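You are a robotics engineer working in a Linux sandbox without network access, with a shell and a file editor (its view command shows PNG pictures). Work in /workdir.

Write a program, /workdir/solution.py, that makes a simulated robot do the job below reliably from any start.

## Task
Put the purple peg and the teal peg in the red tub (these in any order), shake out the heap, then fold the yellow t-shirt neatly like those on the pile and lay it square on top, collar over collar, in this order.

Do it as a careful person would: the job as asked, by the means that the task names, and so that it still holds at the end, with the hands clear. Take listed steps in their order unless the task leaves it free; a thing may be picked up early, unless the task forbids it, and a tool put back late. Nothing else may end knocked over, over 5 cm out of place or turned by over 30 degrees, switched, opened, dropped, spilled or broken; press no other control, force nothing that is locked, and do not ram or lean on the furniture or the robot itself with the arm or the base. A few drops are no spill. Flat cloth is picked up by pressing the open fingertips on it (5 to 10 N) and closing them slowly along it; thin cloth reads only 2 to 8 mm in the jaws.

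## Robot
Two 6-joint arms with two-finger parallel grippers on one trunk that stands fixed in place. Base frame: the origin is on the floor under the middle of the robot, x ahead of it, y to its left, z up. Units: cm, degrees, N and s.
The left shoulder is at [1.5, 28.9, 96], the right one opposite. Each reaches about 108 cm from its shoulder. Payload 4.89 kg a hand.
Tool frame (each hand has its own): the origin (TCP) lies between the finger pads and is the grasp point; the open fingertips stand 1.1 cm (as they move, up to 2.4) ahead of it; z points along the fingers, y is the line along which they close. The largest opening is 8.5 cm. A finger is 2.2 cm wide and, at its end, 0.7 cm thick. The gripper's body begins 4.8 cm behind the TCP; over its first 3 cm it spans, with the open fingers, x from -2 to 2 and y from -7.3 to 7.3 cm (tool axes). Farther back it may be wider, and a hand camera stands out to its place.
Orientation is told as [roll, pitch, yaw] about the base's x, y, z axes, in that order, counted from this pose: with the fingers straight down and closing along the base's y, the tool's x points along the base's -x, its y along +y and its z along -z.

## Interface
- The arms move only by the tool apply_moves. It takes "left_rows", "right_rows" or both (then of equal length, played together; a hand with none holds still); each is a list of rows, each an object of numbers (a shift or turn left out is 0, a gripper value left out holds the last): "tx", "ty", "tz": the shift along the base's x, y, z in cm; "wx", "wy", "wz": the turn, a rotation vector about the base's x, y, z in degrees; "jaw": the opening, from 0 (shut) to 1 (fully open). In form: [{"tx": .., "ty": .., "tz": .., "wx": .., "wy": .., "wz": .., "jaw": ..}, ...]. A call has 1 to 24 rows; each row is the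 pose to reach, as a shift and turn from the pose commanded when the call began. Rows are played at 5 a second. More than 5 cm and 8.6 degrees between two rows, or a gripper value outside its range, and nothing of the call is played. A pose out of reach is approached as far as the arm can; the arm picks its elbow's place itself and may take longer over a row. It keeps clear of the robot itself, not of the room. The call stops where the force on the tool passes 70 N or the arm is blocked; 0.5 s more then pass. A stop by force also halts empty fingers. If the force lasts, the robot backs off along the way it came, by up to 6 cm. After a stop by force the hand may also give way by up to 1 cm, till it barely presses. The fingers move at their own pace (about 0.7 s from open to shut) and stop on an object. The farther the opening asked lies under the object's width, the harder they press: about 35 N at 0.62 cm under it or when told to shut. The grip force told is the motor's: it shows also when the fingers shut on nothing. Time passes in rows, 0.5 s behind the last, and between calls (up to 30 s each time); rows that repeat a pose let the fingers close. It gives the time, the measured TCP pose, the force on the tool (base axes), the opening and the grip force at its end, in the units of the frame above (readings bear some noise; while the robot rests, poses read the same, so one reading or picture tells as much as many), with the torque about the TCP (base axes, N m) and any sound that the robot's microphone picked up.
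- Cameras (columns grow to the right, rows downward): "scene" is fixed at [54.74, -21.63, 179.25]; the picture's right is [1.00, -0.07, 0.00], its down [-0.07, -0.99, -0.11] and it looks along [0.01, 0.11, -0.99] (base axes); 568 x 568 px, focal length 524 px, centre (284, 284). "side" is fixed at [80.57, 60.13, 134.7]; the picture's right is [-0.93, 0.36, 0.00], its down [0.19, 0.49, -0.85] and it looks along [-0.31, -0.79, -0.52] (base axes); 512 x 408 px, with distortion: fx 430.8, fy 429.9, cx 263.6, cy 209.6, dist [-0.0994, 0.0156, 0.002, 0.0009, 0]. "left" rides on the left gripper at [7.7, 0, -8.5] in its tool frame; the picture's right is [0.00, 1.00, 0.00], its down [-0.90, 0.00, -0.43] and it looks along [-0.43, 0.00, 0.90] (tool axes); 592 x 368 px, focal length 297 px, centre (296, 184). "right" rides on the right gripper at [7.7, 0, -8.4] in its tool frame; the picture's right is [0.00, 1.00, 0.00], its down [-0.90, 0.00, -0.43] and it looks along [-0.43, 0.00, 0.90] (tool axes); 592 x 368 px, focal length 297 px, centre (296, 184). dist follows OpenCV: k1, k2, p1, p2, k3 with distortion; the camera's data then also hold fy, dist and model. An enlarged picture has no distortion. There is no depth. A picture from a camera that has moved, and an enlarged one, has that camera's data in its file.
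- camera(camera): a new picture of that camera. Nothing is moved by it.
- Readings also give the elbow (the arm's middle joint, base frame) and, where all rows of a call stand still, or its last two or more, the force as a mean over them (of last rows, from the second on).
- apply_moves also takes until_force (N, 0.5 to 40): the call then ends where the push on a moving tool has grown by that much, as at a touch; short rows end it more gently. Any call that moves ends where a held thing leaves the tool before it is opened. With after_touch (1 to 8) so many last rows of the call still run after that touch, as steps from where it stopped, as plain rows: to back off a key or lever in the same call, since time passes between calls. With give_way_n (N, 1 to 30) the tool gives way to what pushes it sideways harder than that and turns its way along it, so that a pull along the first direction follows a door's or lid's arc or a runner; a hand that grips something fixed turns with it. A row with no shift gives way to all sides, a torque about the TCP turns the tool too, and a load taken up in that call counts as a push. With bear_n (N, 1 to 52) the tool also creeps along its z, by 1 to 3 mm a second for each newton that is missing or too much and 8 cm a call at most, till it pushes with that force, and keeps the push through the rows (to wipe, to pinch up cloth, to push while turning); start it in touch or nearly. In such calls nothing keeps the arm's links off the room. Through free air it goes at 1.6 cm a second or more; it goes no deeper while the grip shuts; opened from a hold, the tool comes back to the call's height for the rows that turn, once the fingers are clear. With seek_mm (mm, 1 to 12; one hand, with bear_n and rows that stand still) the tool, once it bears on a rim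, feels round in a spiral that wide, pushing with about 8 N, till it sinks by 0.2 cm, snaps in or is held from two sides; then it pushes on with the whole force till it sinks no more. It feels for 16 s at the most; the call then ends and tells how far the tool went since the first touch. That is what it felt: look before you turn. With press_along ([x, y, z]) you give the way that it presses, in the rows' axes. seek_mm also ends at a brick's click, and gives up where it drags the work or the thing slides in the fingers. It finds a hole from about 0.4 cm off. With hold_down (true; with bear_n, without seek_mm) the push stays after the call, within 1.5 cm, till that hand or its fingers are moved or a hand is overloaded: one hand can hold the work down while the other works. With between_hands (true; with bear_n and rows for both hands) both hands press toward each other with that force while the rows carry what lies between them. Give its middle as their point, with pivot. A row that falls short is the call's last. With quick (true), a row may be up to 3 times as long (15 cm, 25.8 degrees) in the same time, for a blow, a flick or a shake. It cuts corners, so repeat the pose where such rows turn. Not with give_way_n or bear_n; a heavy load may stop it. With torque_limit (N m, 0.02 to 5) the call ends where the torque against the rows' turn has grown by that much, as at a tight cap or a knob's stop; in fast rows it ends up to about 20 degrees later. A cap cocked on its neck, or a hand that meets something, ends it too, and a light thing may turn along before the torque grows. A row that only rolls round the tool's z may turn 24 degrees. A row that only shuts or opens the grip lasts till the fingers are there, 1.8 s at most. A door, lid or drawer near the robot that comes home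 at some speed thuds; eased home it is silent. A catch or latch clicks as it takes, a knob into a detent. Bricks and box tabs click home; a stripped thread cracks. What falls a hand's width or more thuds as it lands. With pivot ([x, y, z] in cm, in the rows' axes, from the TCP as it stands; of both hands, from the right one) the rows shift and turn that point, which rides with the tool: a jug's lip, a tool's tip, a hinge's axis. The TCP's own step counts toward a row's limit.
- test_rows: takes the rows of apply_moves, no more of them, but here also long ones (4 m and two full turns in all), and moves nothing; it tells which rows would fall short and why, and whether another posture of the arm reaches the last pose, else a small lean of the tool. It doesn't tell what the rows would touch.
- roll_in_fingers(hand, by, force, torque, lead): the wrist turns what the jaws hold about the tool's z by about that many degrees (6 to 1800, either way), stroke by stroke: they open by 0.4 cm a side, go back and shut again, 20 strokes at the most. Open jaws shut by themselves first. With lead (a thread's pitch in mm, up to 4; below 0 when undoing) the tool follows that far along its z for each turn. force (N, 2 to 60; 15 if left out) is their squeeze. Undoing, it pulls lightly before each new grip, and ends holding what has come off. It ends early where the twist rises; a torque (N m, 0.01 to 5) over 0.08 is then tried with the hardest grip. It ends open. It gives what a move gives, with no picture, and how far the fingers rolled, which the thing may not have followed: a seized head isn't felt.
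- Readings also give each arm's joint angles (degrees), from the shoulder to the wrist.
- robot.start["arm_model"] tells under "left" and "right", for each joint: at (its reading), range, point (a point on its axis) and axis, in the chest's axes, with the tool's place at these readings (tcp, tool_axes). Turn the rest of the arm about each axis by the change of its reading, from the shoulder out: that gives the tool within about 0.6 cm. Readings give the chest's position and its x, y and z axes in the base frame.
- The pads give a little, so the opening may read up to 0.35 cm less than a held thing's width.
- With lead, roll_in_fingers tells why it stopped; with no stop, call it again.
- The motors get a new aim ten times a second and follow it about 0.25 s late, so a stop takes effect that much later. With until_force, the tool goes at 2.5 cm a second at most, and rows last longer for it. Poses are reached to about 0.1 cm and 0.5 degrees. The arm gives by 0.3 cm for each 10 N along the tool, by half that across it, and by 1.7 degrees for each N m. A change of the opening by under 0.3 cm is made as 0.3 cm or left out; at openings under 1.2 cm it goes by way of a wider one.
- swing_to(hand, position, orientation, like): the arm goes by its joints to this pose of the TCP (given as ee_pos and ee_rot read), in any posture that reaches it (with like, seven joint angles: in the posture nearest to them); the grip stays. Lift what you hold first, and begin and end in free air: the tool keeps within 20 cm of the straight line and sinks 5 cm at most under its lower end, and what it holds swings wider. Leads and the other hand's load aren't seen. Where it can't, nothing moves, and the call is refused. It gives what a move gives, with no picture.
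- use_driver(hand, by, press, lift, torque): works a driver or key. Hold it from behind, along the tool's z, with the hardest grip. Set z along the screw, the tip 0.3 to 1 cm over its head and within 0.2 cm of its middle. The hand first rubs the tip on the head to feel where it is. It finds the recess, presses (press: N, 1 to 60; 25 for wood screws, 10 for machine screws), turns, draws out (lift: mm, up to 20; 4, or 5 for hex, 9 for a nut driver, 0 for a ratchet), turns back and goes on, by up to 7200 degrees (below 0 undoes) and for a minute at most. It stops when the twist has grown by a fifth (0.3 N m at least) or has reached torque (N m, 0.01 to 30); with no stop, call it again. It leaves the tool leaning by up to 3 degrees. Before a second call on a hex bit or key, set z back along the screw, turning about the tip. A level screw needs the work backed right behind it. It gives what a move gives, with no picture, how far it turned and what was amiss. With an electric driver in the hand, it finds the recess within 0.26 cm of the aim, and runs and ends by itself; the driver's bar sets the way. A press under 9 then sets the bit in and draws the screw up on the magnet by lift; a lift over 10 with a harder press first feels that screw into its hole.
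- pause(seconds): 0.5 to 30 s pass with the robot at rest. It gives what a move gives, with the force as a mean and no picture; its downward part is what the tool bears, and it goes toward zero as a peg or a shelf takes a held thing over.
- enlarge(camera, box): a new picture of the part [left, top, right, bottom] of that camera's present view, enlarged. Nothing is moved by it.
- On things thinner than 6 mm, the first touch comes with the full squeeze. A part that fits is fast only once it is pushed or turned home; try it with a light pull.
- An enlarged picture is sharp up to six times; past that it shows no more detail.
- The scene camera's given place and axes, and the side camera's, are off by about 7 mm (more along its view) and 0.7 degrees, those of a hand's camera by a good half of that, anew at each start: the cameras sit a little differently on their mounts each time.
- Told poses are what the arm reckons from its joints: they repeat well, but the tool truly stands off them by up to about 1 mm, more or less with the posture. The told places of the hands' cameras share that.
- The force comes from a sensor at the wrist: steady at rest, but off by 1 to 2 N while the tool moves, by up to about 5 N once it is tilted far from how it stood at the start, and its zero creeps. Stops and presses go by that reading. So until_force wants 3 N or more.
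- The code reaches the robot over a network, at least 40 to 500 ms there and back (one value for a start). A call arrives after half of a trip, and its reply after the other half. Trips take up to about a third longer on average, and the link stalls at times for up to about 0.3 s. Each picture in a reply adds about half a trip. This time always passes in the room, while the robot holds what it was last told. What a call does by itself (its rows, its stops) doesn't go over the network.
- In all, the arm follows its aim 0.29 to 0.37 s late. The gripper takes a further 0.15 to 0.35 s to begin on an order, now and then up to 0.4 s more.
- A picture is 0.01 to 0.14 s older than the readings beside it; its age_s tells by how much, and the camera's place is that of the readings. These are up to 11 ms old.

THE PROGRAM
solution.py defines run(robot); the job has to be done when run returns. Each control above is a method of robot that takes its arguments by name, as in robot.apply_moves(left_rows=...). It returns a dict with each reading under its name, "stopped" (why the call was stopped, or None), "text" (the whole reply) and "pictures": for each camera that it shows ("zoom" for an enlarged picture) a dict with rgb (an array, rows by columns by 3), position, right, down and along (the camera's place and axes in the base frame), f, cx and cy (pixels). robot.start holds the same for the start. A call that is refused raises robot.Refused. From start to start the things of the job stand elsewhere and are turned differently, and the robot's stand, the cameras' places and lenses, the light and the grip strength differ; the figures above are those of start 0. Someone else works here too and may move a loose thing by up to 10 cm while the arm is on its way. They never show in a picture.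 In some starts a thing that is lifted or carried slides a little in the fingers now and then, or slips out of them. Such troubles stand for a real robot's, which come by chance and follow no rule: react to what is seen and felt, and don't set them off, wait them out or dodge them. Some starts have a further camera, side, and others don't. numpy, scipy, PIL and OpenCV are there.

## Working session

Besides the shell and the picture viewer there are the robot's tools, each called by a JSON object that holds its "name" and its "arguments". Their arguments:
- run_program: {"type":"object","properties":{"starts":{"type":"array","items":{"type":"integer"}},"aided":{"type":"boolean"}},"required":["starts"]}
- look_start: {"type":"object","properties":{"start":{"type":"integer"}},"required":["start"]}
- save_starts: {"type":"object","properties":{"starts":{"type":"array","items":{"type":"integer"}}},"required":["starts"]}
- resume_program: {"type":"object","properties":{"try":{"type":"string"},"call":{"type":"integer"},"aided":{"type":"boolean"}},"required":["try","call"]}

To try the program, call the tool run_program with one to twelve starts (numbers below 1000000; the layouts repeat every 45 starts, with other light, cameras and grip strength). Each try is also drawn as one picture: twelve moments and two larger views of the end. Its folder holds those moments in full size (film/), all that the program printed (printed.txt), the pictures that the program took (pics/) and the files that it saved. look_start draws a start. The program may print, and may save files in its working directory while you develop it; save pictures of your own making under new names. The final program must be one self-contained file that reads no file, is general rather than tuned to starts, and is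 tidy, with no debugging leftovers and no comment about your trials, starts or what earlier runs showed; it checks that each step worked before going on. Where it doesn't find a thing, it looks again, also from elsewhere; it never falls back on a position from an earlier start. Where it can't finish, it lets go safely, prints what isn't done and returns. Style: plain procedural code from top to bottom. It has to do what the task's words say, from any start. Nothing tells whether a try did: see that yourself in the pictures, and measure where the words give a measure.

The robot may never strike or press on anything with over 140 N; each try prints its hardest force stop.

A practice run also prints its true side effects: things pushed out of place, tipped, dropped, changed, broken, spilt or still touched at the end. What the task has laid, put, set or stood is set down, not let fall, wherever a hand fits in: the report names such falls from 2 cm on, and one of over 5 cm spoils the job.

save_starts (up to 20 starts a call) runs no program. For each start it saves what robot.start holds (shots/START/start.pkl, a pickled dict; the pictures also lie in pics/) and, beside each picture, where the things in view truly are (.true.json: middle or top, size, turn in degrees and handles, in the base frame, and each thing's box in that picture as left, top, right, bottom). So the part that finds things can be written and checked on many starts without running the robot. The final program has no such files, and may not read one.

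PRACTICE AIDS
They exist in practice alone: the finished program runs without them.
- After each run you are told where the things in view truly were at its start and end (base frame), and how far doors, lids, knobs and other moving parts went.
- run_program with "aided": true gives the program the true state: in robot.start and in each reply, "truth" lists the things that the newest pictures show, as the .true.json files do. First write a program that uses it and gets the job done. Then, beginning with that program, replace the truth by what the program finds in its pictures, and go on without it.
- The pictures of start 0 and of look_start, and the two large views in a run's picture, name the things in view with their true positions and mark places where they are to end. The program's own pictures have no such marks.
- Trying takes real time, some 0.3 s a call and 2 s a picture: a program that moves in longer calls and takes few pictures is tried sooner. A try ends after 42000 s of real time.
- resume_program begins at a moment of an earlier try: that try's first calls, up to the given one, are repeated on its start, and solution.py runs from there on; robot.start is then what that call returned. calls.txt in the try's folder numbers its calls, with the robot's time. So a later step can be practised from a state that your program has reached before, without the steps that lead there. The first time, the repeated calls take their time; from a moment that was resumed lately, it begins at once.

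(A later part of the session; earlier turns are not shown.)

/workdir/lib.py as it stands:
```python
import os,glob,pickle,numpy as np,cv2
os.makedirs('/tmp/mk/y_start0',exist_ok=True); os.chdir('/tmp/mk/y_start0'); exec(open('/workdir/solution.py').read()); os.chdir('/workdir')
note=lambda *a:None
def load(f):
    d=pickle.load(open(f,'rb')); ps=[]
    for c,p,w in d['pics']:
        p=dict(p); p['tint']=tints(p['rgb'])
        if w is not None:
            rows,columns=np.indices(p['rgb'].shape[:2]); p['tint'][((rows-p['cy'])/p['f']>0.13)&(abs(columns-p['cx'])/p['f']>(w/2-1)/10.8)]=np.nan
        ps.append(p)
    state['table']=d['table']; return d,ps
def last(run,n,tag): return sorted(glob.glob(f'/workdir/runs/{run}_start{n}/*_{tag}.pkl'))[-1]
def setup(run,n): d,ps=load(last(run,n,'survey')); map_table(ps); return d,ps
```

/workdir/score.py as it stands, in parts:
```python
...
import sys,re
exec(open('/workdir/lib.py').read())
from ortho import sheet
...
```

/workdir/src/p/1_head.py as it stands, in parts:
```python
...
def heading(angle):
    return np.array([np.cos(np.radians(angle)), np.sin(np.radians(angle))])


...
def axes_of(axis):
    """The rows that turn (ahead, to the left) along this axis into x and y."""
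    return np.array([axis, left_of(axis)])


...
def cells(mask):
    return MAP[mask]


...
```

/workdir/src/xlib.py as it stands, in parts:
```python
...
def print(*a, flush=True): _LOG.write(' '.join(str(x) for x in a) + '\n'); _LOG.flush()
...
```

View /workdir/pics/m.png

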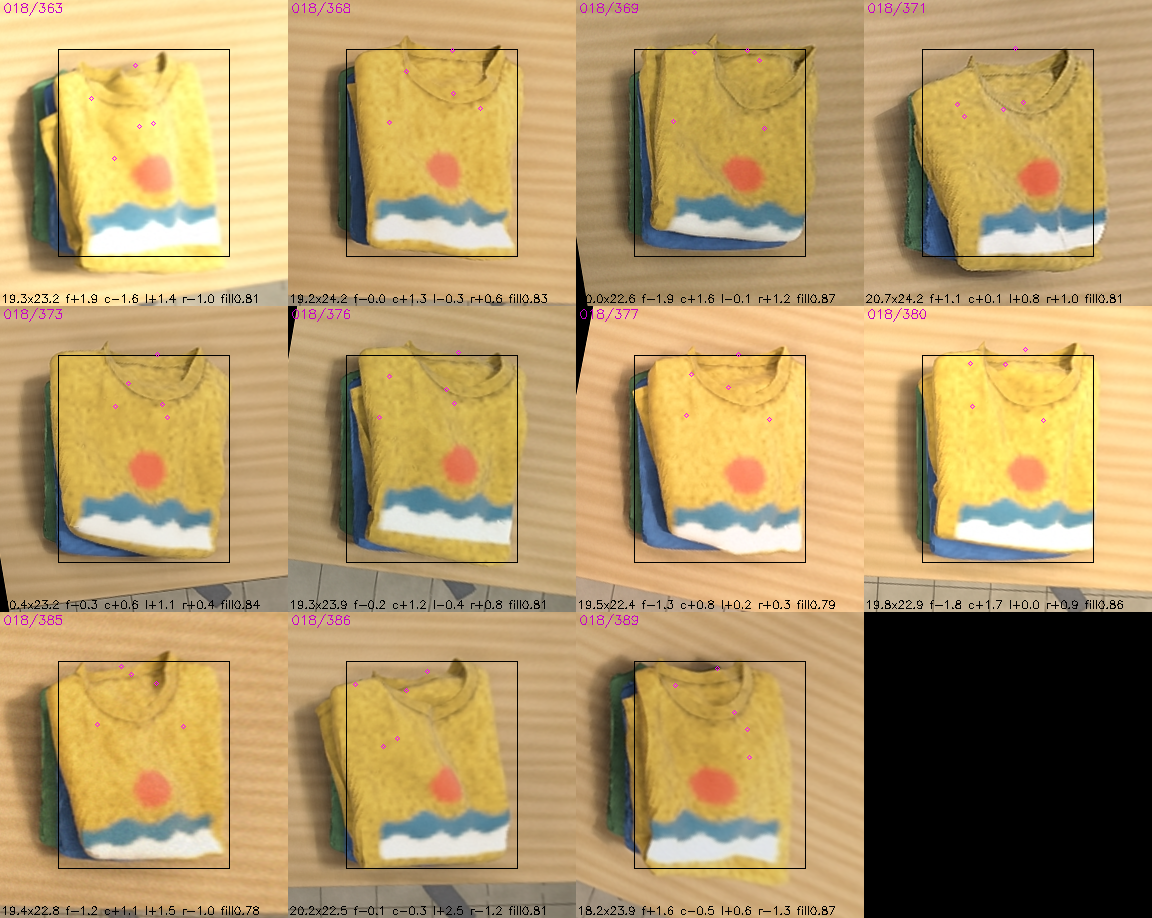

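```bash
cd /workdir; for d in runs/018_start*; do echo -n "$d "; grep -h '^excess' $d/log.txt | tr '\n' ' '; grep -h '^strip' $d/log.txt | head -1 | sed 's/.*width:/w:/' | cut -c1-30; done; python3 /tmp/wid.py 018 | tail -20; cat mockall.sh; cat mock.py | head -120
```

```text
runs/018_start363 excess 0.4202 -1.106 excess 0.25 0.2488 w:14.64 length:42.88 middle:[ 
runs/018_start364 runs/018_start368 excess -0.3 -0.198 excess 0.01251 0.153 w:14.84 length:42.98 middle:[7
runs/018_start369 excess -0.3 -0.9435 excess -0.03317 0.5641 w:14.16 length:43.91 middle:[7
runs/018_start371 excess -0.3 -1.2 excess 0.07282 1.096 w:15.18 length:42.7 middle:[82
runs/018_start373 excess -0.3 -0.4719 excess -0.009871 0.8236 w:15.71 length:42.74 middle:[8
runs/018_start376 excess 0.3232 -1.2 excess 0.4764 -0.1538 w:15.48 length:42.81 middle:[ 
runs/018_start377 excess -0.3 -0.4395 excess -0.06008 0.4414 w:14.38 length:43.25 middle:[7
runs/018_start380 excess -0.3 -0.7286 excess -0.3 1.194 w:16.15 length:41.77 middle:[8
runs/018_start385 excess 0.1905 0.4063 excess -0.03392 0.3323 w:14.58 length:43.7 middle:[84
runs/018_start386 excess -0.08079 -1.2 excess 0.4233 1.2 w:15.59 length:42.71 middle:[8
runs/018_start389 excess 0.3472 0.06528 excess 0.1117 -0.1814 w:14.91 length:42.47 middle:[ 
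018_start373 pile 17.5 frame 31.0 x 42.0 [22.9  21.42] folds 2 strip 15.7 [8.54 9.33] b1 17.6 21.2 b2 18.8 22.8 20.3 laid (18.62, np.float64(20.1))
018_start376 pile 17.4 frame 32.0 x 43.0 [20.28 19.51] folds 2 strip 15.5 [8.05 9.07] b1 16.0 21.5 b2 16.6 23.9 17.3 laid (17.13, np.float64(19.0))
018_start377 pile 17.1 frame 30.8 x 43.1 [24.28 22.23] folds 2 strip 14.4 [8.38 8.78] b1 16.7 20.5 b2 17.0 22.7 17.9 laid (16.69, np.float64(19.0))
018_start380 pile 17.6 frame 31.0 x 42.0 [24.52 23.23] folds 2 strip 16.1 [9.16 8.63] b1 17.7 20.6 b2 17.8 22.3 18.6 laid (18.16, np.float64(19.4))
018_start385 pile 17.2 frame 31.0 x 44.0 [21.44 22.56] folds 2 strip 14.6 [8.1  8.41] b1 17.2 21.3 b2 17.3 22.4 18.1 laid (17.25, np.float64(18.7))
018_start386 pile 16.8 frame 31.6 x 42.1 [21.87 19.35] folds 2 strip 15.6 [8.51 8.79] b1 16.9 20.6 b2 17.8 21.9 18.6 laid (17.94, np.float64(18.8))
018_start389 pile 16.9 frame 31.7 x 41.5 [19.42 20.6 ] folds 2 strip 14.9 [8.59 7.68] b1 15.7 21.2 b2 16.8 22.8 17.5 laid (16.95, np.float64(17.5))
strip sides sd 0.60 [17.05  0.26] res 0.45
strip sides sd 0.60 [17.05  1.18  0.53] res 0.41
b1 sd 0.70 [16.76  0.37] res 0.40
b1 sd 0.70 [16.76 -0.41  0.27] res 0.40
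b2 sd 0.64 [17.4   0.21] res 0.55
b2 sd 0.64 [17.4  -0.89  0.01] res 0.52
b2 sides sd 0.92 [18.33  0.31] res 0.79
b2 sides sd 0.92 [18.33 -1.05  0.07] res 0.77
laid sides sd 0.80 [19.02  0.34] res 0.61
laid sides sd 0.80 [19.02  0.08  0.35] res 0.61
[31.29 42.6  21.83  2.   15.06 17.05 16.76 17.4  18.33 19.02 21.14 22.75 42.9 ]
len sd 0.43 [21.14  0.15  0.23] res 0.36
len sd 0.75 [22.75  0.19 -0.62] res 0.70
cd /workdir; (python3 mock.py 0 1 2 3 4 5 6 7 8 9 > /tmp/a.txt 2>&1 & python3 mock.py 10 11 12 13 14 15 16 17 18 19 > /tmp/b.txt 2>&1; wait); cat /tmp/a.txt /tmp/b.txt | cut -c1-330
import pickle,sys,os,json,numpy as np,cv2,time
from scipy.spatial.transform import Rotation as Rot
src=open('/workdir/solution.py').read()
D=np.diag([-1.,1,-1]); HN=('left','right')
def hd(a): return np.array([np.cos(np.radians(a)),np.sin(np.radians(a))])
def lf(v): return np.array([-v[1],v[0]])
def rect(c,yaw,a,b): e=hd(yaw);f=lf(e); return np.array([c+e*a/2*i+f*b/2*j for i,j in((1,1),(-1,1),(-1,-1),(1,-1))])
def layout(no):
    tr={}
    for c in ('scene','left','right','side'):
        for t in json.load(open(f'/workdir/shots/{no}/pics/000_{c}.true.json'))['things']: tr[t['name']]=t
    return {**pickle.load(open('/workdir/layouts.pkl','rb'))[no],**tr}
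class Refused(Exception): pass
class R:
    Refused=Refused
    def __init__(s,no,g):
        s.g=g; s.start=pickle.load(open(f'/workdir/shots/{no}/start.pkl','rb')); tr=layout(no); s.no=no
        s.H=H=np.array(tr['yellow t-shirt']['centre'][:2]); get=lambda k,d:(np.array(tr[k]['centre'][:2]),tr[k]['yaw']) if k in tr else d
        s.o={'tub':get('red tub',0),'purple':get('purple peg',0),'teal':get('teal peg',0),'basket':get('small washing basket',(H+[-8,32],-135)),'pile':get('folded blue t-shirt',(H+[22.5,-38.5],-42))}
        s.p={h:(np.array(s.start[h+'_ee_pos']),Rot.from_euler('xyz',s.start[h+'_ee_rot'],degrees=True).as_matrix()@D) for h in HN}
        s.w={h:8.5 for h in HN}; s.held={h:None for h in HN}; s.t=0; s.stage=0; s.sg=1 if tr['yellow t-shirt']['neck'][0]>H[0] else -1; s.worst=0
        s.shirt=[(H+s.sg*np.array([[11.5,-5],[10.5,3.5],[4,4],[0,9],[-8,4],[-12,2],[-9,-3],[-3,-7]]),0,0.6,(205,175,70)),(rect(H,0,9,8),0,9,(205,175,70))]
    def rep(s,stopped=None):
        r={'clock':round(s.t,1),'text':'','stopped':stopped,'pictures':{}}
        for h in HN:
            r[h+'_ee_pos']=s.p[h][0].tolist(); r[h+'_ee_rot']=Rot.from_matrix(s.p[h][1]@D).as_euler('xyz',degrees=True).tolist(); r[h+'_width']=s.w[h]; r[h+'_contact_force']=[0,0,0]; r[h+'_finger_force']=0
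        return r
    def tip(s,h): return s.p[h][0]+2.4*s.p[h][1][:,2]
    def released(s):
        Y=(205,175,70); a,b=s.tip('left')[:2],s.tip('right')[:2]; m=(a+b)/2; l=(a-b)/np.linalg.norm(a-b); ax=-lf(l); s.stage+=1
        if s.stage==3 and s.g.get('FORCE_REDO') and not hasattr(s,'redone'): s.stage=1; s.redone=1; s.sg=-1
        P=lambda pts,o,ax:np.array([o+p*ax+q*lf(ax) for p,q in pts])
        if s.stage==1:
            s.shirt=[(P([(-1,20),(4,19),(23,14.5),(23,-14.5),(4,-19),(-1,-20)],m,ax),0,.6,Y)]
            s.shirt+=[(P([(1,2),(4,2),(4,-2),(1,-2)],m,ax),.6,.6,(225,85,55))] if s.sg>0 else [(P([(1,8),(4,8),(4,-8),(1,-8)],m,ax),.6,.6,(225,220,210))]
        else:
            if s.stage==2: s.fr=(m-2.7*ax,ax)
            half=lambda f:[(0,6.6),(40,8.6),(41,6),(39,0)] if f else [(0,15.5),(25,15.5),(23,18.5),(31,22.5),(38.5,15.5),(41,6),(39,0)]
            if s.stage<6: s.shirt=[(P(half(s.stage>3)+[(p,-q) for p,q in half(s.stage>4)[::-1]],*s.fr),0,.6,Y)]

            if s.stage==6: s.shirt=[(P([(-17,7.6),(4,8.8),(4,-8.8),(-17,-7.6)],m,ax),0,2,Y)]
            if s.stage==7: s.shirt=[(P([(-3,8.3),(19,9.3),(19,-9.3),(-3,-8.3)],m,-ax),0,2,Y),(P([(-1,7),(2,7),(2,-7),(-1,-7)],m,-ax),2,2,(225,220,210))]
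            if s.stage in(8,11):
                c,y=s.o['pile']; s.shirt=[(P([(-11,9.5),(11,9.5),(11,-9.5),(-11,-9.5)],c,hd(y+90)),4.2,6.3,Y)]
            W=(225,220,210)
            if s.stage==9:
                y=np.degrees(np.arctan2(-s.p['right'][1][1,0],-s.p['right'][1][0,0])); ax=hd((y+90+90)%180-90); m=b-7*lf(ax)
            if s.stage in(9,10): s.shirt=[(P([(-3,8.3),(19,9.3),(19,-9.3),(-3,-8.3)],m,ax),0,2,Y),(P([(-1,7),(2,7),(2,-7),(-1,-7)],m,ax),2,2,W)]
    def apply_moves(s,until_force=None,quick=False,**k):
        n=None; base=dict(s.p); stopped=None; k={h:k[h+'_rows'] for h in HN if h+'_rows' in k}; ns={len(v) for v in k.values()}
        assert len(ns)==1 and 1<=min(ns)<=24,ns
        for i in range(min(ns)):
            rel=False; s.t+=.2
            for h,rows in k.items():
                w=rows[i]; p=base[h][0]+[w['tx'],w['ty'],w['tz']]; Rr=Rot.from_rotvec(np.radians([w['wx'],w['wy'],w['wz']])).as_matrix()@base[h][1]
                q=3 if quick else 1
                assert np.linalg.norm(p-s.p[h][0])<=5*q and np.degrees(Rot.from_matrix(Rr@s.p[h][1].T).magnitude())<=8.6*q,'step'
                s.p[h]=(p,Rr); t=s.tip(h)
                fl=78.2 if np.linalg.norm(t[:2]-s.o['pile'][0])<9 else 74
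                if until_force and until_force<20 and t[2]<fl: s.p[h]=(p+[0,0,fl-t[2]],Rr); stopped='touch'
                if s.held[h] in s.o: s.o[s.held[h]]=(t[:2],np.degrees(np.arctan2(-Rr[1,0],-Rr[0,0])))
                if 'jaw' in w:
                    assert 0<=w['jaw']<=1; j=w['jaw']*8.5
                    if j<1.4 and not s.held[h] and t[2]<80:
                        for c in ('purple','teal'):
                            if np.linalg.norm(t[:2]-s.o[c][0])<1.5: s.held[h]=c
                        if j<.1 and not s.held[h] and np.linalg.norm(s.o['tub'][0]-s.o['teal'][0])<6 and t[2]<(80 if s.stage==8 else 76): s.held[h]='cloth'
                    if j>2 and s.held[h]: rel|=s.held[h]=='cloth'; s.held[h]=None
                    s.w[h]=j if not s.held[h] else .4 if s.held[h]=='cloth' else 1.64
            if until_force==3 and np.linalg.norm(s.tip('left')-s.tip('right'))>(28 if s.stage==1 else 41): stopped='taut'
            if rel and not getattr(s,'slipped',0)==1: s.released()
            elif rel: s.slipped=2
            if os.environ.get('SLIP')==str(s.stage) and not hasattr(s,'slipped') and s.held['right']=='cloth' and s.tip('right')[2]>float(os.environ.get('Z',80)):
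                s.held['right']=None; s.w['right']=0; s.slipped=1 if s.held['left'] else 2; stopped='the held thing left the tool'
            s.check()
            if stopped: break
        s.t+=.7
        return s.rep(stopped)
    def check(s):
        g=s.g; st=g['state']
        if 'table' not in st: return
        old=st['reply']; st['reply']=s.rep(); sh=[g['arm_balls'](h,g['measured_pose'](h,st[h][3])[None]) for h in HN]; o=g['overlap'](sh[0][0],sh[1][0])[0]
        if max(o,sh[0][1][0],sh[1][1][0])>0.9: s.bad.append((round(s.t,1),[f for f in (sys._getframe(i).f_code.co_name for i in (3,4,5)) if f not in('play','move')][0],s.stage,round(o,1),round(sh[0][1][0],1),round(sh[1][1][0],1)))
        st['reply']=old
    def camera(s,camera):
        p=dict(s.start['pictures'][camera])
        if camera in HN:
            t,Rr=s.p[camera]; p.update(position=t+Rr@[7.7,0,-8.5],right=Rr@[0,1,0],down=Rr@[-.903,0,-.43],along=Rr@[-.43,0,.903])
            im=np.full((368,592,3),(120,117,110),'u1')
            def draw(poly,z0,z1,col):
                poly=np.vstack([np.linspace(a,b,40) for a,b in zip(poly,np.roll(poly,-1,0))]); out=[]
                for z in np.linspace(z0,z1,max(1,int((z1-z0)*2))):
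                    d=np.c_[poly,np.full(len(poly),74+z)]-p['position']; w=d@p['along']; ok=w>2
                    if ok.sum()>2: cv2.fillPoly(im,[np.rint(np.c_[p['cx']+p['f']*(d@p['right'])/w,p['cy']+p['f']*(d@p['down'])/w][ok]*8).astype('i4')],col,cv2.LINE_AA,3)
            c=s.H+[-49,7]; u=hd(-45);v=hd(45)
            draw(np.array([c,c+u*160,c+u*160+v*72,c+v*72]),0,0,(200,170,125))
            draw(rect(*s.o['basket'],28,19),0,8.5,(225,222,210)); draw(rect(*s.o['tub'],15,9),0,3,(175,65,50))
            draw(rect(*s.o['pile'],18.9,22.9),0,2.1,(50,85,55)); draw(rect(*s.o['pile'],18.9,22.9),2.1,4.2,(85,130,190))
            c,y=s.o['pile']; draw(np.array([c+a*hd(y+90)+b*hd(y) for a,b in [(9,5),(6,0),(9,-5),(6.8,0)]]),4.2,4.2,(60,95,150))
            for k,col in (('purple',(140,85,185)),('teal',(55,165,150))):
                if k not in s.held.values(): draw(rect(*s.o[k],8.4,1.8),0,1.6,col)
            if 'cloth' not in s.held.values():
                for l in s.shirt: draw(*l)
            elif s.stage in(7,10):
                y=np.degrees(np.arctan2(-s.p['right'][1][1,0],-s.p['right'][1][0,0])); draw(s.tip('right')[:2]+np.array([[-3,-2.8],[19,-3],[19,15.5],[-3,14]])@np.array([hd(y+90),hd(y+180)]),0,2,(205,175,70))
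            p['rgb']=im
        r=s.rep(); r['pictures']={camera:p}; s.t+=.3; return r
    def enlarge(s,camera,box): assert box[0]<box[2] and box[1]<box[3],box; r=s.camera(camera); r['pictures']={'zoom':r['pictures'][camera]}; return r
    def pause(s,seconds): s.t+=seconds; return s.rep()
if __name__=='__main__':
  for no in map(int,sys.argv[1:]):
    d=f'/tmp/mk/x_start{no}'; os.makedirs(d,exist_ok=True); os.chdir(d); os.system('rm -f *'); g={}; exec(compile(src,'solution.py','exec'),g)
    g.update(eval(os.environ.get('V','{}'))); r=R(no%45,g); r.bad=[]; t0=time.process_time(); g['run'](r)
    bad={}
    for b in [b for b in r.bad if 'peg' not in b[1]]: k=b[1:3]; bad[k]=np.maximum(bad.get(k,0),b[3:]).round(1)
    print('start',no,'sim',round(r.t),'cpu',round(time.process_time()-t0,1),'stage',r.stage,{k:v.tolist() for k,v in bad.items()})
```

```bash
cd /workdir; grep -v '^  \.' runs/018_start364/log.txt | cut -c1-260 | tail -50; python3 view.py 4 5 36 heap,lay1,lay2 018 364,363
```

```text
variant {}
table by sight 73.23
table by touch 74.01 [ 55.8 -13. ]
TRUTH survey {centre:[74.7 -12.9 77.2] top_z:85.1 own_corners:[[79.9 -7 74.1] [75.5 -12.7 74.1] [64.3 -9.4 74.1] [84 -14.5 74.1]] lies_open:0.21 neck:[67.2 -17.2 74.5]}
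purple {middle:[ 64.8 -31.7] axis:<76.0> length:8.064 width:1.637}
tub {middle:[43.9 -1.8] axis:<137.5> length:14.56 width:8.754}
teal {middle:[ 78.9 -44. ] axis:<48.0> length:7.656 width:1.505}
tub {middle:[44.  -1.8] axis:<137.5> length:14.59 width:8.738}
pegs [True True]
collar detail 0.0119 0.0047
pile {origin:[ 90.6 -62.3] axis:<33.9> width:17 length:20.14 middle:[ 99.6 -56.3] sides:[8.693 8.632] area:331.8 height:4}
collar detail 0.0124 0.0046
pile {origin:[ 90.8 -62.3] axis:<34.0> width:17.04 length:20.24 middle:[ 99.8 -56.2] sides:[8.73 8.676] area:334.2 height:4}
collar detail 0.0125 0.0046
pile felt {origin:[ 90.8 -62.3] axis:<34.0> width:17.01 length:20.25 middle:[ 99.8 -56.2] sides:[8.657 8.673] area:333.5 height:4.057}
TRUTH heap {centre:[74.7 -12.9 77.2] top_z:85.1 own_corners:[[79.9 -7 74.1] [75.5 -12.7 74.1] [64.3 -9.4 74.1] [84 -14.5 74.1]] lies_open:0.21 neck:[67.2 -17.2 74.5]}
site 0.4131 [ 71. -23.] 90
ends {left:[ 67.  -11.1] right:[ 83.7 -13.6]}
TRUTH lay1 {centre:[68.9 -21.2 75.7] top_z:79.4 own_corners:[[66.5 -8.2 74.2] [64.6 -14.8 74.6] [52.2 -21.9 75.4] [86.9 -24.5 76]] lies_open:0.32 neck:[71.6 -11.5 74.3]}
print 0 0 0 3.625
site 0.2071 [ 55. -16.] 0
hem [[ 64.  -10.9] [ 86.4 -17.1]] True
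swing {left:[ 91.   -3.7 119.  -90.   40.  -10.    0. ] right:[ 91.  -28.3 119.  -90.   20.    0.    0. ]} {left:[ 57.7  -4.2  75.3 -90.   30.   -5.    0. ] right:[ 57.7 -27.8  75.3 -90.   20.    0.    0. ]} [0 0]
frame {origin:[ 57.  -19.1] axis:<34.4> width:20.14 length:28.61 middle:[ 68.8 -11. ] sides:[14.04 14.87] area:510.9}
TRUTH lay2 {centre:[66.5 -11.6 75.4] top_z:79.4 own_corners:[[60.2 -4.8 77.8] [68.8 -5.1 75.7] [75.6 1.5 74.8] [63.9 -30.2 75.2]] lies_open:0.37 neck:[58.1 -10.4 76.1]}
widths [16.4 19.2 21.3 22.  20.  17.5 14.1]
TRUTH heap {centre:[66.5 -11.6 75.4] top_z:79.4 own_corners:[[60.2 -4.8 77.8] [68.8 -5.1 75.7] [75.6 1.5 74.8] [63.9 -30.2 75.2]] lies_open:0.37 neck:[58.1 -10.4 76.1]}
site 0.4447 [ 71. -22.] 90
sleeves {left:[64.  -0.9] right:[ 77.3 -10.8]}
MISHAP a hand fell short of its goal
MISHAP stopped in row 3 (left hand): the force on the tool passed its limit at 95 N (the readings are from after the stop) (hand on the other arm); the commanded pose is now the measured one
TRUTH heap {centre:[69.1 -8.6 76.1] top_z:79.7 own_corners:[[55.4 -4.6 74.5] [67.1 -7.5 77.3] [66.5 0.5 74.8] [72.9 -9.9 74.2]] lies_open:0.22 neck:[58.1 -9.6 76.2]}
site 0.2405 [ 71. -22.] 90
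ends {left:[ 62.4 -12.2] right:[78.1 -3.7]}
MISHAP stopped in row 13 (right hand): the held thing left the tool; the commanded pose is now the measured one
TROUBLE the shirt would not lie flat Traceback (most recent call last):
  File "solution.py", line 1370, in run
    shirt, frame = shake_out()
                   ~~~~~~~~~^^
  File "solution.py", line 1062, in shake_out
    raise GiveUp("the shirt would not lie flat")
<run_path>.GiveUp: the shirt would not lie flat

TRUTH troubleF {centre:[73.5 -8.3 76.6] top_z:82.4 own_corners:[[63.8 -7.6 74.5] [71.5 0 75.3] [67.4 -2.7 74.7] [69.8 -12.2 74.8]] lies_open:0.18 neck:[67.2 -5.8 75.9]}
```

View /workdir/pics/m.png

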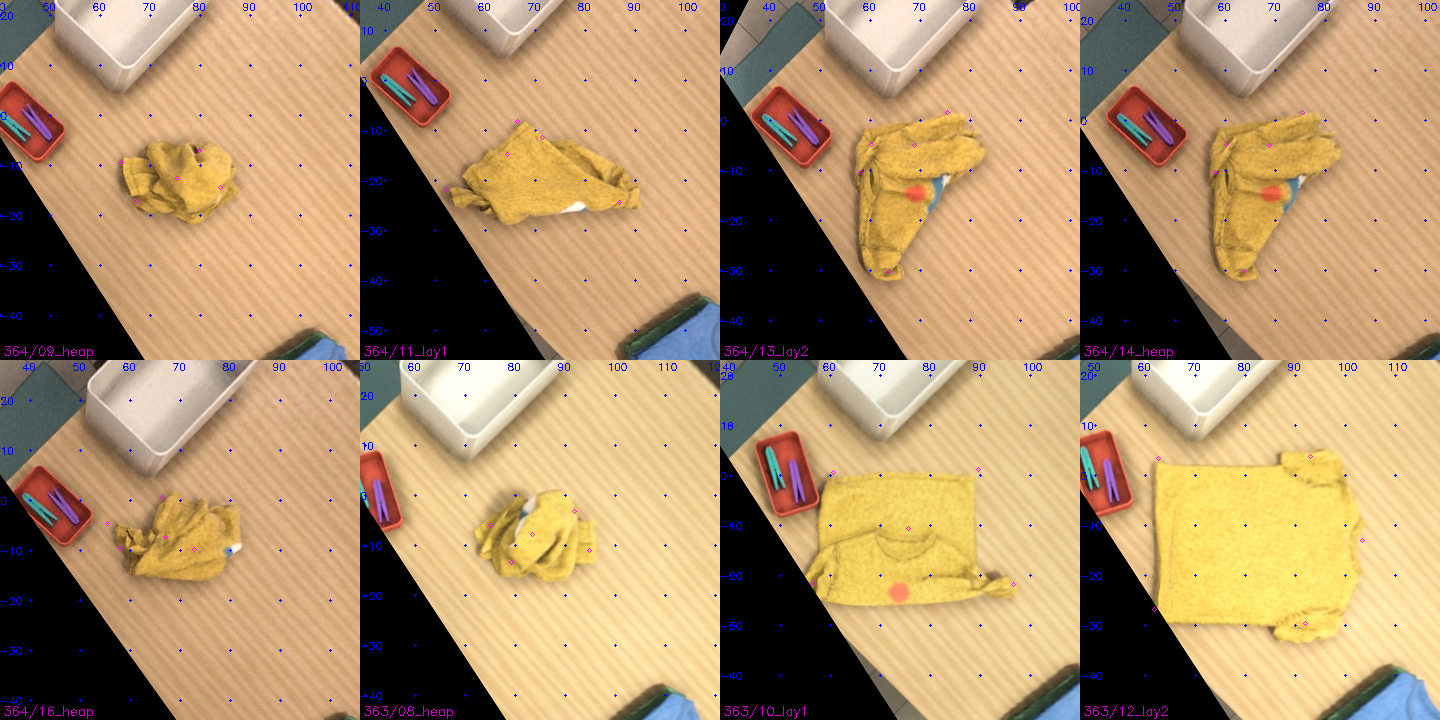

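```bash
cd /workdir; cat /tmp/hp.py; python3 /tmp/hp.py 016,017,018 | tail -50
```

```text
import re,glob,sys,numpy as np
def arr(s): return np.array([float(x) for x in s.split()])
for run in sys.argv[1].split(','):
  for dn in sorted(glob.glob(f'/workdir/runs/{run}_start*')):
    t=open(dn+'/log.txt').read()
    H=re.search(r'TRUTH heap \{centre:\[(.*?)\].*?own_corners:\[\[(.*?)\] \[(.*?)\] \[(.*?)\] \[(.*?)\]\]',t)
    E=re.search(r'\nends \{left:\[(.*?)\] right:\[(.*?)\]',t)
    if not(H and E): continue
    t2=t[E.end():]
    P=re.search(r'pinch<\w+ n1 .*?\| \[(.*?)\] F\[(.*?)\] w(\S+) \| \[(.*?)\] F\[(.*?)\] w(\S+)',t2)
    T=re.search(r'draw_taut<.*?\| \[(.*?)\] F\[(.*?)\] w(\S+) \| \[(.*?)\] F\[(.*?)\] w(\S+)',t2)
    L=re.search(r'TRUTH lay1 .*?lies_open:(\S+)',t2); L2=re.search(r'TRUTH lay2 .*?lies_open:(\S+)',t2)
    c=arr(H[1])[:2]; s=np.sign(arr(H[5])[0]-c[0])
    e=[(arr(E[k])[:2]-c)*s for k in (1,2)]; lean=[arr(P[k])[4:6] for k in (1,4)]; yaw=[arr(P[k])[3] for k in (1,4)]; w=[P[3],P[6]]; tw=[T[3],T[6]]
    o=(0,1) if s>0 else (1,0)
    print(dn[-12:],int(s),*['%5.1f %5.1f yaw %4.0f lean %3.0f %3.0f w %s>%s |'%(*e[k],yaw[k],*(lean[k]*s),w[k],tw[k]) for k in o],'span %.1f'%np.linalg.norm(arr(T[1])[:2]-arr(T[4])[:2]),L and L[1],L2 and L2[1])
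016_start270 -1  -9.6   1.5 yaw  -15 lean  -4   1 w 0.76>0.43 |   8.7  -1.3 yaw  -15 lean -12   3 w 1.08>0.71 | span 40.6 0.62 0.92
016_start273 -1  -9.8   2.0 yaw  -15 lean  -8   2 w 0.44>0.40 |   8.6  -0.9 yaw  -15 lean -16   4 w 0.64>0.64 | span 40.3 0.61 0.94
016_start274 1  -8.3   2.7 yaw  -15 lean   8  -2 w 0.99>0.69 |   8.9  -0.1 yaw  -15 lean  -4   1 w 1.56>0.75 | span 38.3 0.59 0.93
016_start278 1  -8.7   1.6 yaw  -12 lean   8  -2 w 0.52>0.43 |   8.6  -0.4 yaw  -12 lean  -4   1 w 1.87>0.68 | span 38.5 0.54 0.93
016_start280 1  -9.0   1.7 yaw  -22 lean  22  -9 w 0.49>0.49 |   8.2  -0.7 yaw    8 lean  20   3 w 0.57>0.57 | span 39.7 0.59 0.94
016_start281 1  -9.2   2.2 yaw  -25 lean  22 -10 w 0.60>0.60 |   8.3  -0.8 yaw   -5 lean  24  -2 w 1.60>0.68 | span 40.3 0.61 0.94
016_start283 1  -8.4   1.8 yaw  -15 lean   8  -2 w 0.50>0.43 |   9.2  -1.1 yaw  -15 lean   0   0 w 0.61>0.47 | span 39.9 0.55 0.92
016_start284 -1  -9.5   1.7 yaw  -12 lean  -0  -0 w 0.68>0.40 |   8.7  -0.5 yaw  -12 lean  -8   2 w 1.16>0.68 | span 40.0 0.6 0.94
016_start290 1  -8.4   1.7 yaw  -12 lean   8  -2 w 0.46>0.46 |   8.7  -0.8 yaw  -12 lean  -0   0 w 0.72>0.68 | span 38.1 0.58 0.92
016_start292 -1 -10.0   1.9 yaw  -15 lean  -0  -0 w 0.55>0.44 |   8.2  -1.2 yaw  -15 lean  -8   2 w 0.80>0.76 | span 39.7 0.6 0.91
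016_start294 1  -8.9   1.7 yaw  -15 lean   8  -2 w 0.48>0.48 |   8.5  -1.6 yaw  -15 lean   0   0 w 0.65>0.60 | span 39.0 0.59 0.91
016_start295 1  -9.0   1.9 yaw  -25 lean  25 -12 w 0.60>0.55 |   9.0  -1.3 yaw   -5 lean  28  -2 w 0.72>0.68 | span 41.6 0.59 0.91
/017_start26 -1  -9.7   1.8 yaw   -5 lean -28   2 w 0.57>0.53 |   8.7  -1.1 yaw  -25 lean -25  12 w 0.67>0.63 | span 40.8 0.56 0.92
/017_start27 1  -9.5   1.9 yaw  -15 lean   8  -2 w 0.56>0.56 |   7.7  -1.2 yaw  -15 lean   0  -0 w 0.95>0.76 | span 36.8 0.57 0.93
/017_start28 1  -9.0   2.0 yaw  -16 lean   4  -1 w 0.68>0.52 |   8.4  -1.0 yaw  -15 lean  -4   1 w 1.12>0.76 | span 39.0 0.6 0.93
/017_start29 -1 -10.6   1.9 yaw  -12 lean -12   2 w 0.40>0.36 |   7.9  -0.5 yaw  -12 lean -24   5 w 0.68>0.68 | span 41.5 0.59 0.92
017_start315 -1  -9.7   1.8 yaw  -12 lean  -4   1 w 0.63>0.45 |   8.6  -0.6 yaw  -12 lean -12   3 w 0.73>0.66 | span 40.7 0.59 0.93
017_start318 -1  -9.6   1.8 yaw  -15 lean  -8   2 w 0.48>0.44 |   8.7  -1.1 yaw  -15 lean -16   4 w 0.80>0.71 | span 40.0 0.6 0.88
017_start319 1  -8.8   1.8 yaw  -12 lean   8  -2 w 0.53>0.53 |   8.8  -0.8 yaw  -12 lean  -4   1 w 0.80>0.77 | span 38.6 0.57 0.9
017_start323 1  -8.7   2.1 yaw  -15 lean   8  -2 w 0.69>0.64 |   8.7  -1.0 yaw  -15 lean   0  -0 w 0.71>0.69 | span 38.9 0.58 0.86
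017_start326 1  -9.0   1.9 yaw  -25 lean  22 -11 w 0.53>0.43 |   8.7  -1.4 yaw   -5 lean  24  -2 w 0.60>0.53 | span 40.7 0.6 0.95
017_start329 -1  -9.8   2.3 yaw  -15 lean  -0   0 w 0.44>0.44 |   8.1  -0.4 yaw  -15 lean  -8   2 w 0.72>0.72 | span 39.9 0.6 0.92
017_start335 1  -9.0   1.7 yaw  -15 lean   8  -2 w 0.44>0.44 |   8.4  -0.8 yaw  -15 lean   0   0 w 0.68>0.68 | span 39.3 0.62 0.95
017_start337 -1  -9.8   1.8 yaw  -15 lean  -0  -0 w 0.59>0.56 |   8.3  -1.1 yaw  -15 lean  -8   2 w 0.73>0.73 | span 40.1 0.6 0.89
018_start363 -1  -9.1   2.6 yaw  -15 lean  -8   2 w 0.48>0.48 |   9.0  -0.1 yaw  -15 lean -16   4 w 0.80>0.77 | span 40.4 0.6 0.9
018_start364 1  -7.7   1.8 yaw  -15 lean  12  -3 w 0.65>0.57 |   9.0  -0.7 yaw  -15 lean   0  -0 w 1.69>0.73 | span 33.9 0.32 0.37
018_start368 1  -9.4   2.5 yaw  -15 lean   8  -2 w 0.59>0.59 |   8.2  -0.7 yaw  -15 lean   0   0 w 0.74>0.70 | span 39.7 0.61 0.96
018_start369 1  -8.9   2.3 yaw  -15 lean   8  -2 w 1.15>0.48 |   8.6  -0.8 yaw  -15 lean   0   0 w 0.97>0.71 | span 39.3 0.62 0.93
018_start371 1  -8.6   1.2 yaw  -26 lean  26 -12 w 0.49>0.49 |   7.8  -1.1 yaw   -5 lean  24  -2 w 0.73>0.69 | span 38.5 0.61 0.96
018_start373 1  -9.6   1.6 yaw  -12 lean   8  -2 w 0.43>0.43 |   8.1  -1.1 yaw  -12 lean   0   0 w 0.81>0.73 | span 38.9 0.61 0.89
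018_start376 -1  -9.8   1.9 yaw  -15 lean   4  -1 w 0.48>0.61 |   8.6  -1.1 yaw  -15 lean  -4   1 w 3.57>0.71 | span 39.3 0.59 0.92
018_start377 1  -9.2   2.1 yaw  -15 lean   8  -3 w 0.65>0.59 |   8.2  -0.7 yaw  -15 lean   0   0 w 0.76>0.76 | span 39.0 0.6 0.95
018_start380 1  -8.6   1.8 yaw  -15 lean   4  -1 w 0.48>0.48 |   9.0  -1.4 yaw  -15 lean  -4   1 w 0.63>0.59 | span 39.2 0.58 0.92
018_start385 1  -9.0   2.0 yaw  -25 lean  22 -10 w 0.52>0.52 |   8.6  -1.0 yaw   -5 lean  24  -2 w 0.85>0.59 | span 40.7 0.6 0.93
018_start386 -1  -9.4   2.8 yaw   -5 lean -24   2 w 0.68>0.65 |   8.5  -0.3 yaw  -25 lean -22  10 w 0.68>0.65 | span 39.9 0.54 0.93
018_start389 -1  -9.4   1.6 yaw  -12 lean  -8   2 w 1.32>0.44 |   8.7  -0.4 yaw  -12 lean -19   4 w 1.44>0.64 | span 39.1 0.58 0.91
```

```bash
cd /workdir; grep -n -A22 '^frame' runs/018_start389/log.txt | cut -c1-330 | head -40; echo; grep -h 'TIGHT' runs/01[678]_start*/log.txt | awk '{print $2}' | sort | uniq -c | sort -rn
```

```text
76:frame {origin:[ 67.6 -14.5] axis:<8.1> width:31.72 length:41.52 middle:[ 88.2 -11.6] sides:[19.42 20.6] area:1366}
77-TRUTH lay2 {centre:[89.5 -11.3 74.6] top_z:77.8 own_corners:[[69.7 -29.6 75.1] [67 1 74.8] [97 6 74.1] [100.8 -27.8 75.1]] lies_open:0.91 neck:[108.7 -8.2 74.2]}
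78-widths [31.4 31.6 31.8 31.8 31.8 31.7 31.8]
79-side left {left:[99.3  9.3] right:[67.7  1.4]} [66.6 -7.6] <102.2>
80-  . travel<pinch n14  clk 145.3 real 2243 | [99.9  8.8 76.7 12.  23.6  5.2] F[-0.7 -1.3 -0.1] w4.20 | [67.9  0.8 76.1 12.2 -0.2 -0.1] F[-0.4 -0.2  2. ] w4.24  
81-  . pinch<pinch_edge n3 {until_force:28} clk 146.9 real 2283 | [99.9  8.8 74.5 12.1 23.8  5.1] F[-1.5 -0.5  4.3] w4.20 | [67.9  0.7 74.  12.1 -0.  -0.3] F[-0.4 -0.2  5.1] w4.24  
82-  . pinch<pinch_edge n5  clk 153.8 real 2567 | [100.1   7.3  74.6  12.2  23.6   5. ] F[-1.  -1.   3.6] w0.40 | [68.2 -0.6 74.2 12.1 -0.1 -0.1] F[-0.6 -1.3  5.6] w0.36  
83-  TIGHT carry_over<fold_side overlap 0 strain [0.536 0] [100.3  -5.3  75.7  12.2  32.5 -18.3   0. ] [ 70.8 -12.8  75.5  12.2  -2.5  11.7   0. ]
84-  . carry_over<fold_side n10  clk 156.5 real 2676 | [100.3  -5.2  75.8  12.1  32.4 -18. ] F[-0.6 -0.1  0.5] w0.40 | [ 70.8 -12.9  75.6  12.3  -2.7  11.6] F[-1.2 -0.5  1.9] w0.36  
85-  . release<carry_over n1  clk 157.8 real 2729 | [100.3  -5.2  75.8  12.1  32.4 -18. ] F[-0.2 -0.6  0.2] w3.00 | [ 70.8 -12.9  75.6  12.3  -2.7  11.6] F[-1.1 -0.5  1.5] w2.96  
86-  TIGHT release<carry_over overlap 0 strain [3.554 0] [101.   -8.2  76.   12.2  47.5 -18.3   3. ] [ 71.4 -15.7  75.8  12.2  -2.5  11.7   3. ]
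87-  TIGHT release<carry_over overlap 0 strain [0.7942 0] [101.1  -9.1  80.7  12.2  47.5 -18.3   3. ] [ 71.6 -16.6  80.5  12.2  -2.5  11.7   3. ]
88-  . release<carry_over n4  clk 159 real 2773 | [101.4  -7.3  78.3  12.1  44.2 -18.7] F[-1.3  0.4 -0.4] w3.00 | [ 71.3 -15.1  75.8  12.2  -2.8  11.6] F[-1.6 -0.7  0.9] w2.96 stopped in row 4 (left hand): the arm was blocked (forearm on something outside); the commanded pose is now the measured one [the left forearm leant on so
89-MISSED stopped in row 4 (left hand): the arm was blocked (forearm on something outside); the commanded pose is now the measured one
90-  . let_go<fold_side n3  clk 160.3 real 2793 | [101.2  -7.4  88.5  12.2  43.7 -18.5] F[-0.9  0.3  0. ] w3.00 | [ 71.3 -15.   89.   12.2  -2.7  11.6] F[-0.3 -0.4  0.9] w2.96  [the left forearm leant on something, up to 15 N hardest press of base, trunk or arm so far: 56 N stops so far: 1]
91-  . travel<look n11  clk 163.7 real 2803 | [ 70.5  -0.4 122.4 -33.    9.9  -6.3] F[-0.8 -0.8  0.7] w8.53 | [ 73.4 -21.4 122.4  32.8   7.7   5.1] F[-0.3 -1.1  1.5] w8.53  [hardest press of base, trunk or arm so far: 56 N stops so far: 1]
92-TRUTH side {centre:[89.7 -13.9 74.8] top_z:78 own_corners:[[69.6 -29.5 75.2] [70.4 -13.8 76] [97.7 -4.4 76.4] [100.7 -27.9 75]] lies_open:0.7 neck:[108.6 -8.2 74.2]}
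93-side left {} [66.6 -7.6] <102.2>
94-excess 0.3472 0.06528
95-side right {left:[ 72.1 -28.9] right:[101.1 -30.3]} [ 68.5 -21.2] <-81.9>
96-  . travel<pinch n13  clk 167.4 real 2824 | [ 72.3 -28.4  76.1  -1.7  19.8  -0.6] F[-0.6 -0.6  0.4] w4.24 | [101.4 -29.6  76.4   7.9  15.9   2.4] F[0.7 0.1 0.9] w4.24  [hardest press of base, trunk or arm so far: 56 N stops so far: 1]
97-  . pinch<pinch_edge n3 {until_force:28} clk 169 real 2875 | [ 72.3 -28.4  74.4  -1.7  20.   -0.4] F[-2.  -0.6 10.8] w4.32 | [101.4 -29.6  74.4   7.9  16.1   2.5] F[-0.5 -0.4  5.3] w4.28  [hardest press of base, trunk or arm so far: 56 N stops so far: 1]
98-  . pinch<pinch_edge n5  clk 175.9 real 3204 | [ 72.1 -27.   74.6  -1.5  19.8  -0.5] F[-0.4  0.2  9.8] w0.40 | [101.2 -28.2  74.6   7.9  16.1   2.4] F[-0.9 -0.6  4. ] w0.36  [hardest press of base, trunk or arm so far: 56 N stops so far: 1]

      5 release<carry_over
      3 drag<draw_onto_pile
      1 carry_over<fold_side
```

```bash
cd /workdir; cat > /tmp/shear.py <<'EOF'
import re,sys
exec(open('/workdir/lib.py').read())
np.set_printoptions(precision=1,suppress=True,linewidth=220)
def arr(s): return np.array([float(x) for x in s.split()])
def M(f):
    d=pickle.load(open(f,'rb')); return np.unpackbits(d['mask'])[:480*600].reshape(480,600)>0, d
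for run in sys.argv[1].split(','):
  R=[]
  for dn in sorted(glob.glob(f'/workdir/runs/{run}_start*')):
    t=open(dn+'/log.txt').read().replace('[ ','[').replace(' ]',']')
    g=lambda k:[(float(a),float(b),arr(c),arr(o),heading(float(x))) for o,x,a,b,c in re.findall(r'\n'+k+r' \{origin:\[(.*?)\] axis:<(\S+)> width:(\S+) length:(\S+) middle:\[.*?\] sides:\[(.*?)\]',t)]
    F,S,B,Ld=g('frame'),g('strip'),g('bundle'),g('laid')
    fs=lambda tag:sorted(glob.glob(dn+f'/*_{tag}.pkl'))
    if not(F and S and len(B)>1 and Ld and fs('lay2') and fs('side')): continue
    row=[]
    for f,fr,sg in ((fs('side')[-1],S[0],-1),(fs('bundle')[0],B[0],-1),(fs('bundle')[1],B[1],1),(fs('laid')[0],Ld[0],1)):
        m,d=M(f); y=d['truth']['yellow t-shirt']; A=axes_of(fr[4]); c=(np.array(y['own_corners'])[:,:2]-fr[3])@A.T; nk=A@(np.array(y['neck'][:2])-fr[3])
        P=(cells(m)-fr[3])@A.T; 
        row+=[sg*c[:2,1].mean(),sg*c[2:,1].mean(),sg*nk[1]]
    R.append(row); print(dn[-12:],*[np.array(row[i:i+3]) for i in (0,3,6,9)])
  R=np.array(R); print(run,'mean',R.mean(0),'\n    sd  ',R.std(0)); print(' hem-neck',(R[:,0::3]-R[:,2::3]).mean(0),(R[:,0::3]-R[:,2::3]).std(0),' sleeves-neck',(R[:,1::3]-R[:,2::3]).mean(0))
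EOF
python3 /tmp/shear.py 017,018; python3 view.py 6 8 15 bundle 018 363,368,369,373,376,386
```

```text
/017_start26 [ 0.3 -0.9  1.8] [ 0.8 -1.2  1.3] [ 1.  -1.2  0.4] [ 2.2 -0.8  0.5]
/017_start27 [-1.4 -0.9 -0.3] [-0.7 -1.1 -0.7] [ 0.6 -1.4 -1.5] [ 1.  -1.2 -2.7]
/017_start28 [-0.4 -0.7  2.3] [-0.7 -1.2  1.6] [-0.6 -0.9  2.2] [-0.6 -0.8  1.2]
/017_start29 [-0.7  2.7  1.3] [-0.1  2.2  0.7] [-0.   3.6  0.5] [0.1 3.9 1.2]
017_start315 [-0.3 -0.9  1.7] [-0.7 -1.5  1.3] [ 2.7 -1.2  0.7] [ 4.  -0.9 -1. ]
017_start318 [0.2 0.4 2. ] [ 0.5 -0.3  1.1] [ 0.9 -0.5 -0.1] [1.3 0.1 1. ]
017_start319 [-1.1 -0.8  1.3] [-0.9 -0.8  1.1] [ 0.1 -0.1  2.2] [ 0.8 -0.   1.3]
017_start323 [-0.5 -0.8  1.4] [-0.5 -0.8  1.1] [-0.6 -0.7  0.9] [ 0.1 -0.5 -0.7]
017_start326 [-1.8 -0.7  0.3] [-0.2 -1.4 -0.6] [ 2.  -0.4 -1.1] [ 3.9  0.1 -0.9]
017_start329 [-0.2 -0.1 -0.4] [ 1.3  0.3 -0.5] [ 1.   0.4 -1.8] [ 2.3  1.5 -2.3]
017_start335 [-2.  -0.7  1.3] [-1.4 -1.2  0.8] [-1.4 -1.2  1.3] [ 0.2 -0.7 -0.5]
017_start337 [-0.7  1.9  4.8] [-2.9  1.2  3.7] [-0.4  1.5  3.5] [0.1 1.5 2.6]
017 mean [-0.7 -0.1  1.5 -0.5 -0.5  0.9  0.4 -0.2  0.6  1.3  0.2 -0. ] 
    sd   [0.7 1.2 1.3 1.  1.1 1.1 1.1 1.4 1.5 1.5 1.4 1.5]
 hem-neck [-2.2 -1.4 -0.2  1.3] [1.3 2.  2.3 2.5]  sleeves-neck [-1.6 -1.4 -0.8  0.2]
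018_start363 [ 0.8 -0.6  0.1] [ 0.7 -0.8 -0.3] [ 1.  -0.8 -1. ] [ 1.  -0.5 -2.1]
018_start368 [-1.   0.1 -0.2] [-0.2 -0.1  0.1] [ 0.1 -0.5 -0.8] [ 0.6 -0.  -1.9]
018_start369 [ 0.4  0.9 -0.5] [-0.1  0.6 -0.7] [-0.3  0.3 -1.1] [-0.1  0.7 -2.4]
018_start371 [-1.4 -0.1 -1.5] [ 0.3 -0.3 -1.9] [ 1.6  0.4 -2.3] [ 2.8  1.4 -2.1]
018_start373 [-1.4  0.1  0.5] [-1.3 -0.4 -0.3] [-1.1 -0.5 -1.5] [-0.8 -0.2 -2.1]
018_start376 [0.2 1.2 0.9] [-0.4  0.7 -0.2] [ 1.   0.7 -0.9] [ 2.4  2.4 -2.1]
018_start377 [-0.2 -0.3  0.3] [-0.1 -0.5  0. ] [ 0.2 -0.9 -0.3] [ 1.  -0.5 -2.4]
018_start380 [-0.9 -1.1 -1.5] [-0.1 -0.7 -1. ] [ 1.4  0.  -1. ] [ 2.6  0.5 -1.5]
018_start385 [-1.3 -1.2  1.2] [-2.8 -1.1  1.1] [-2.4 -1.3  1.1] [-1.9 -0.8  0.4]
018_start386 [ 0.3  1.4 -1.4] [ 1.1  1.4 -1.3] [ 2.1  2.5 -1.9] [ 2.6  2.6 -2.7]
018_start389 [-1.6 -5.2 -0.6] [-2.1 -4.7  0.5] [ 0.2 -4.4 -0.4] [ 0.2 -4.3 -1.3]
018 mean [-0.6 -0.4 -0.2 -0.5 -0.5 -0.4  0.3 -0.4 -0.9  1.   0.1 -1.8] 
    sd   [0.8 1.7 0.9 1.1 1.5 0.8 1.2 1.6 0.9 1.5 1.8 0.8]
 hem-neck [-0.3 -0.1  1.3  2.8] [1.2 1.8 1.9 2.1]  sleeves-neck [-0.2 -0.2  0.5  1.9]
```

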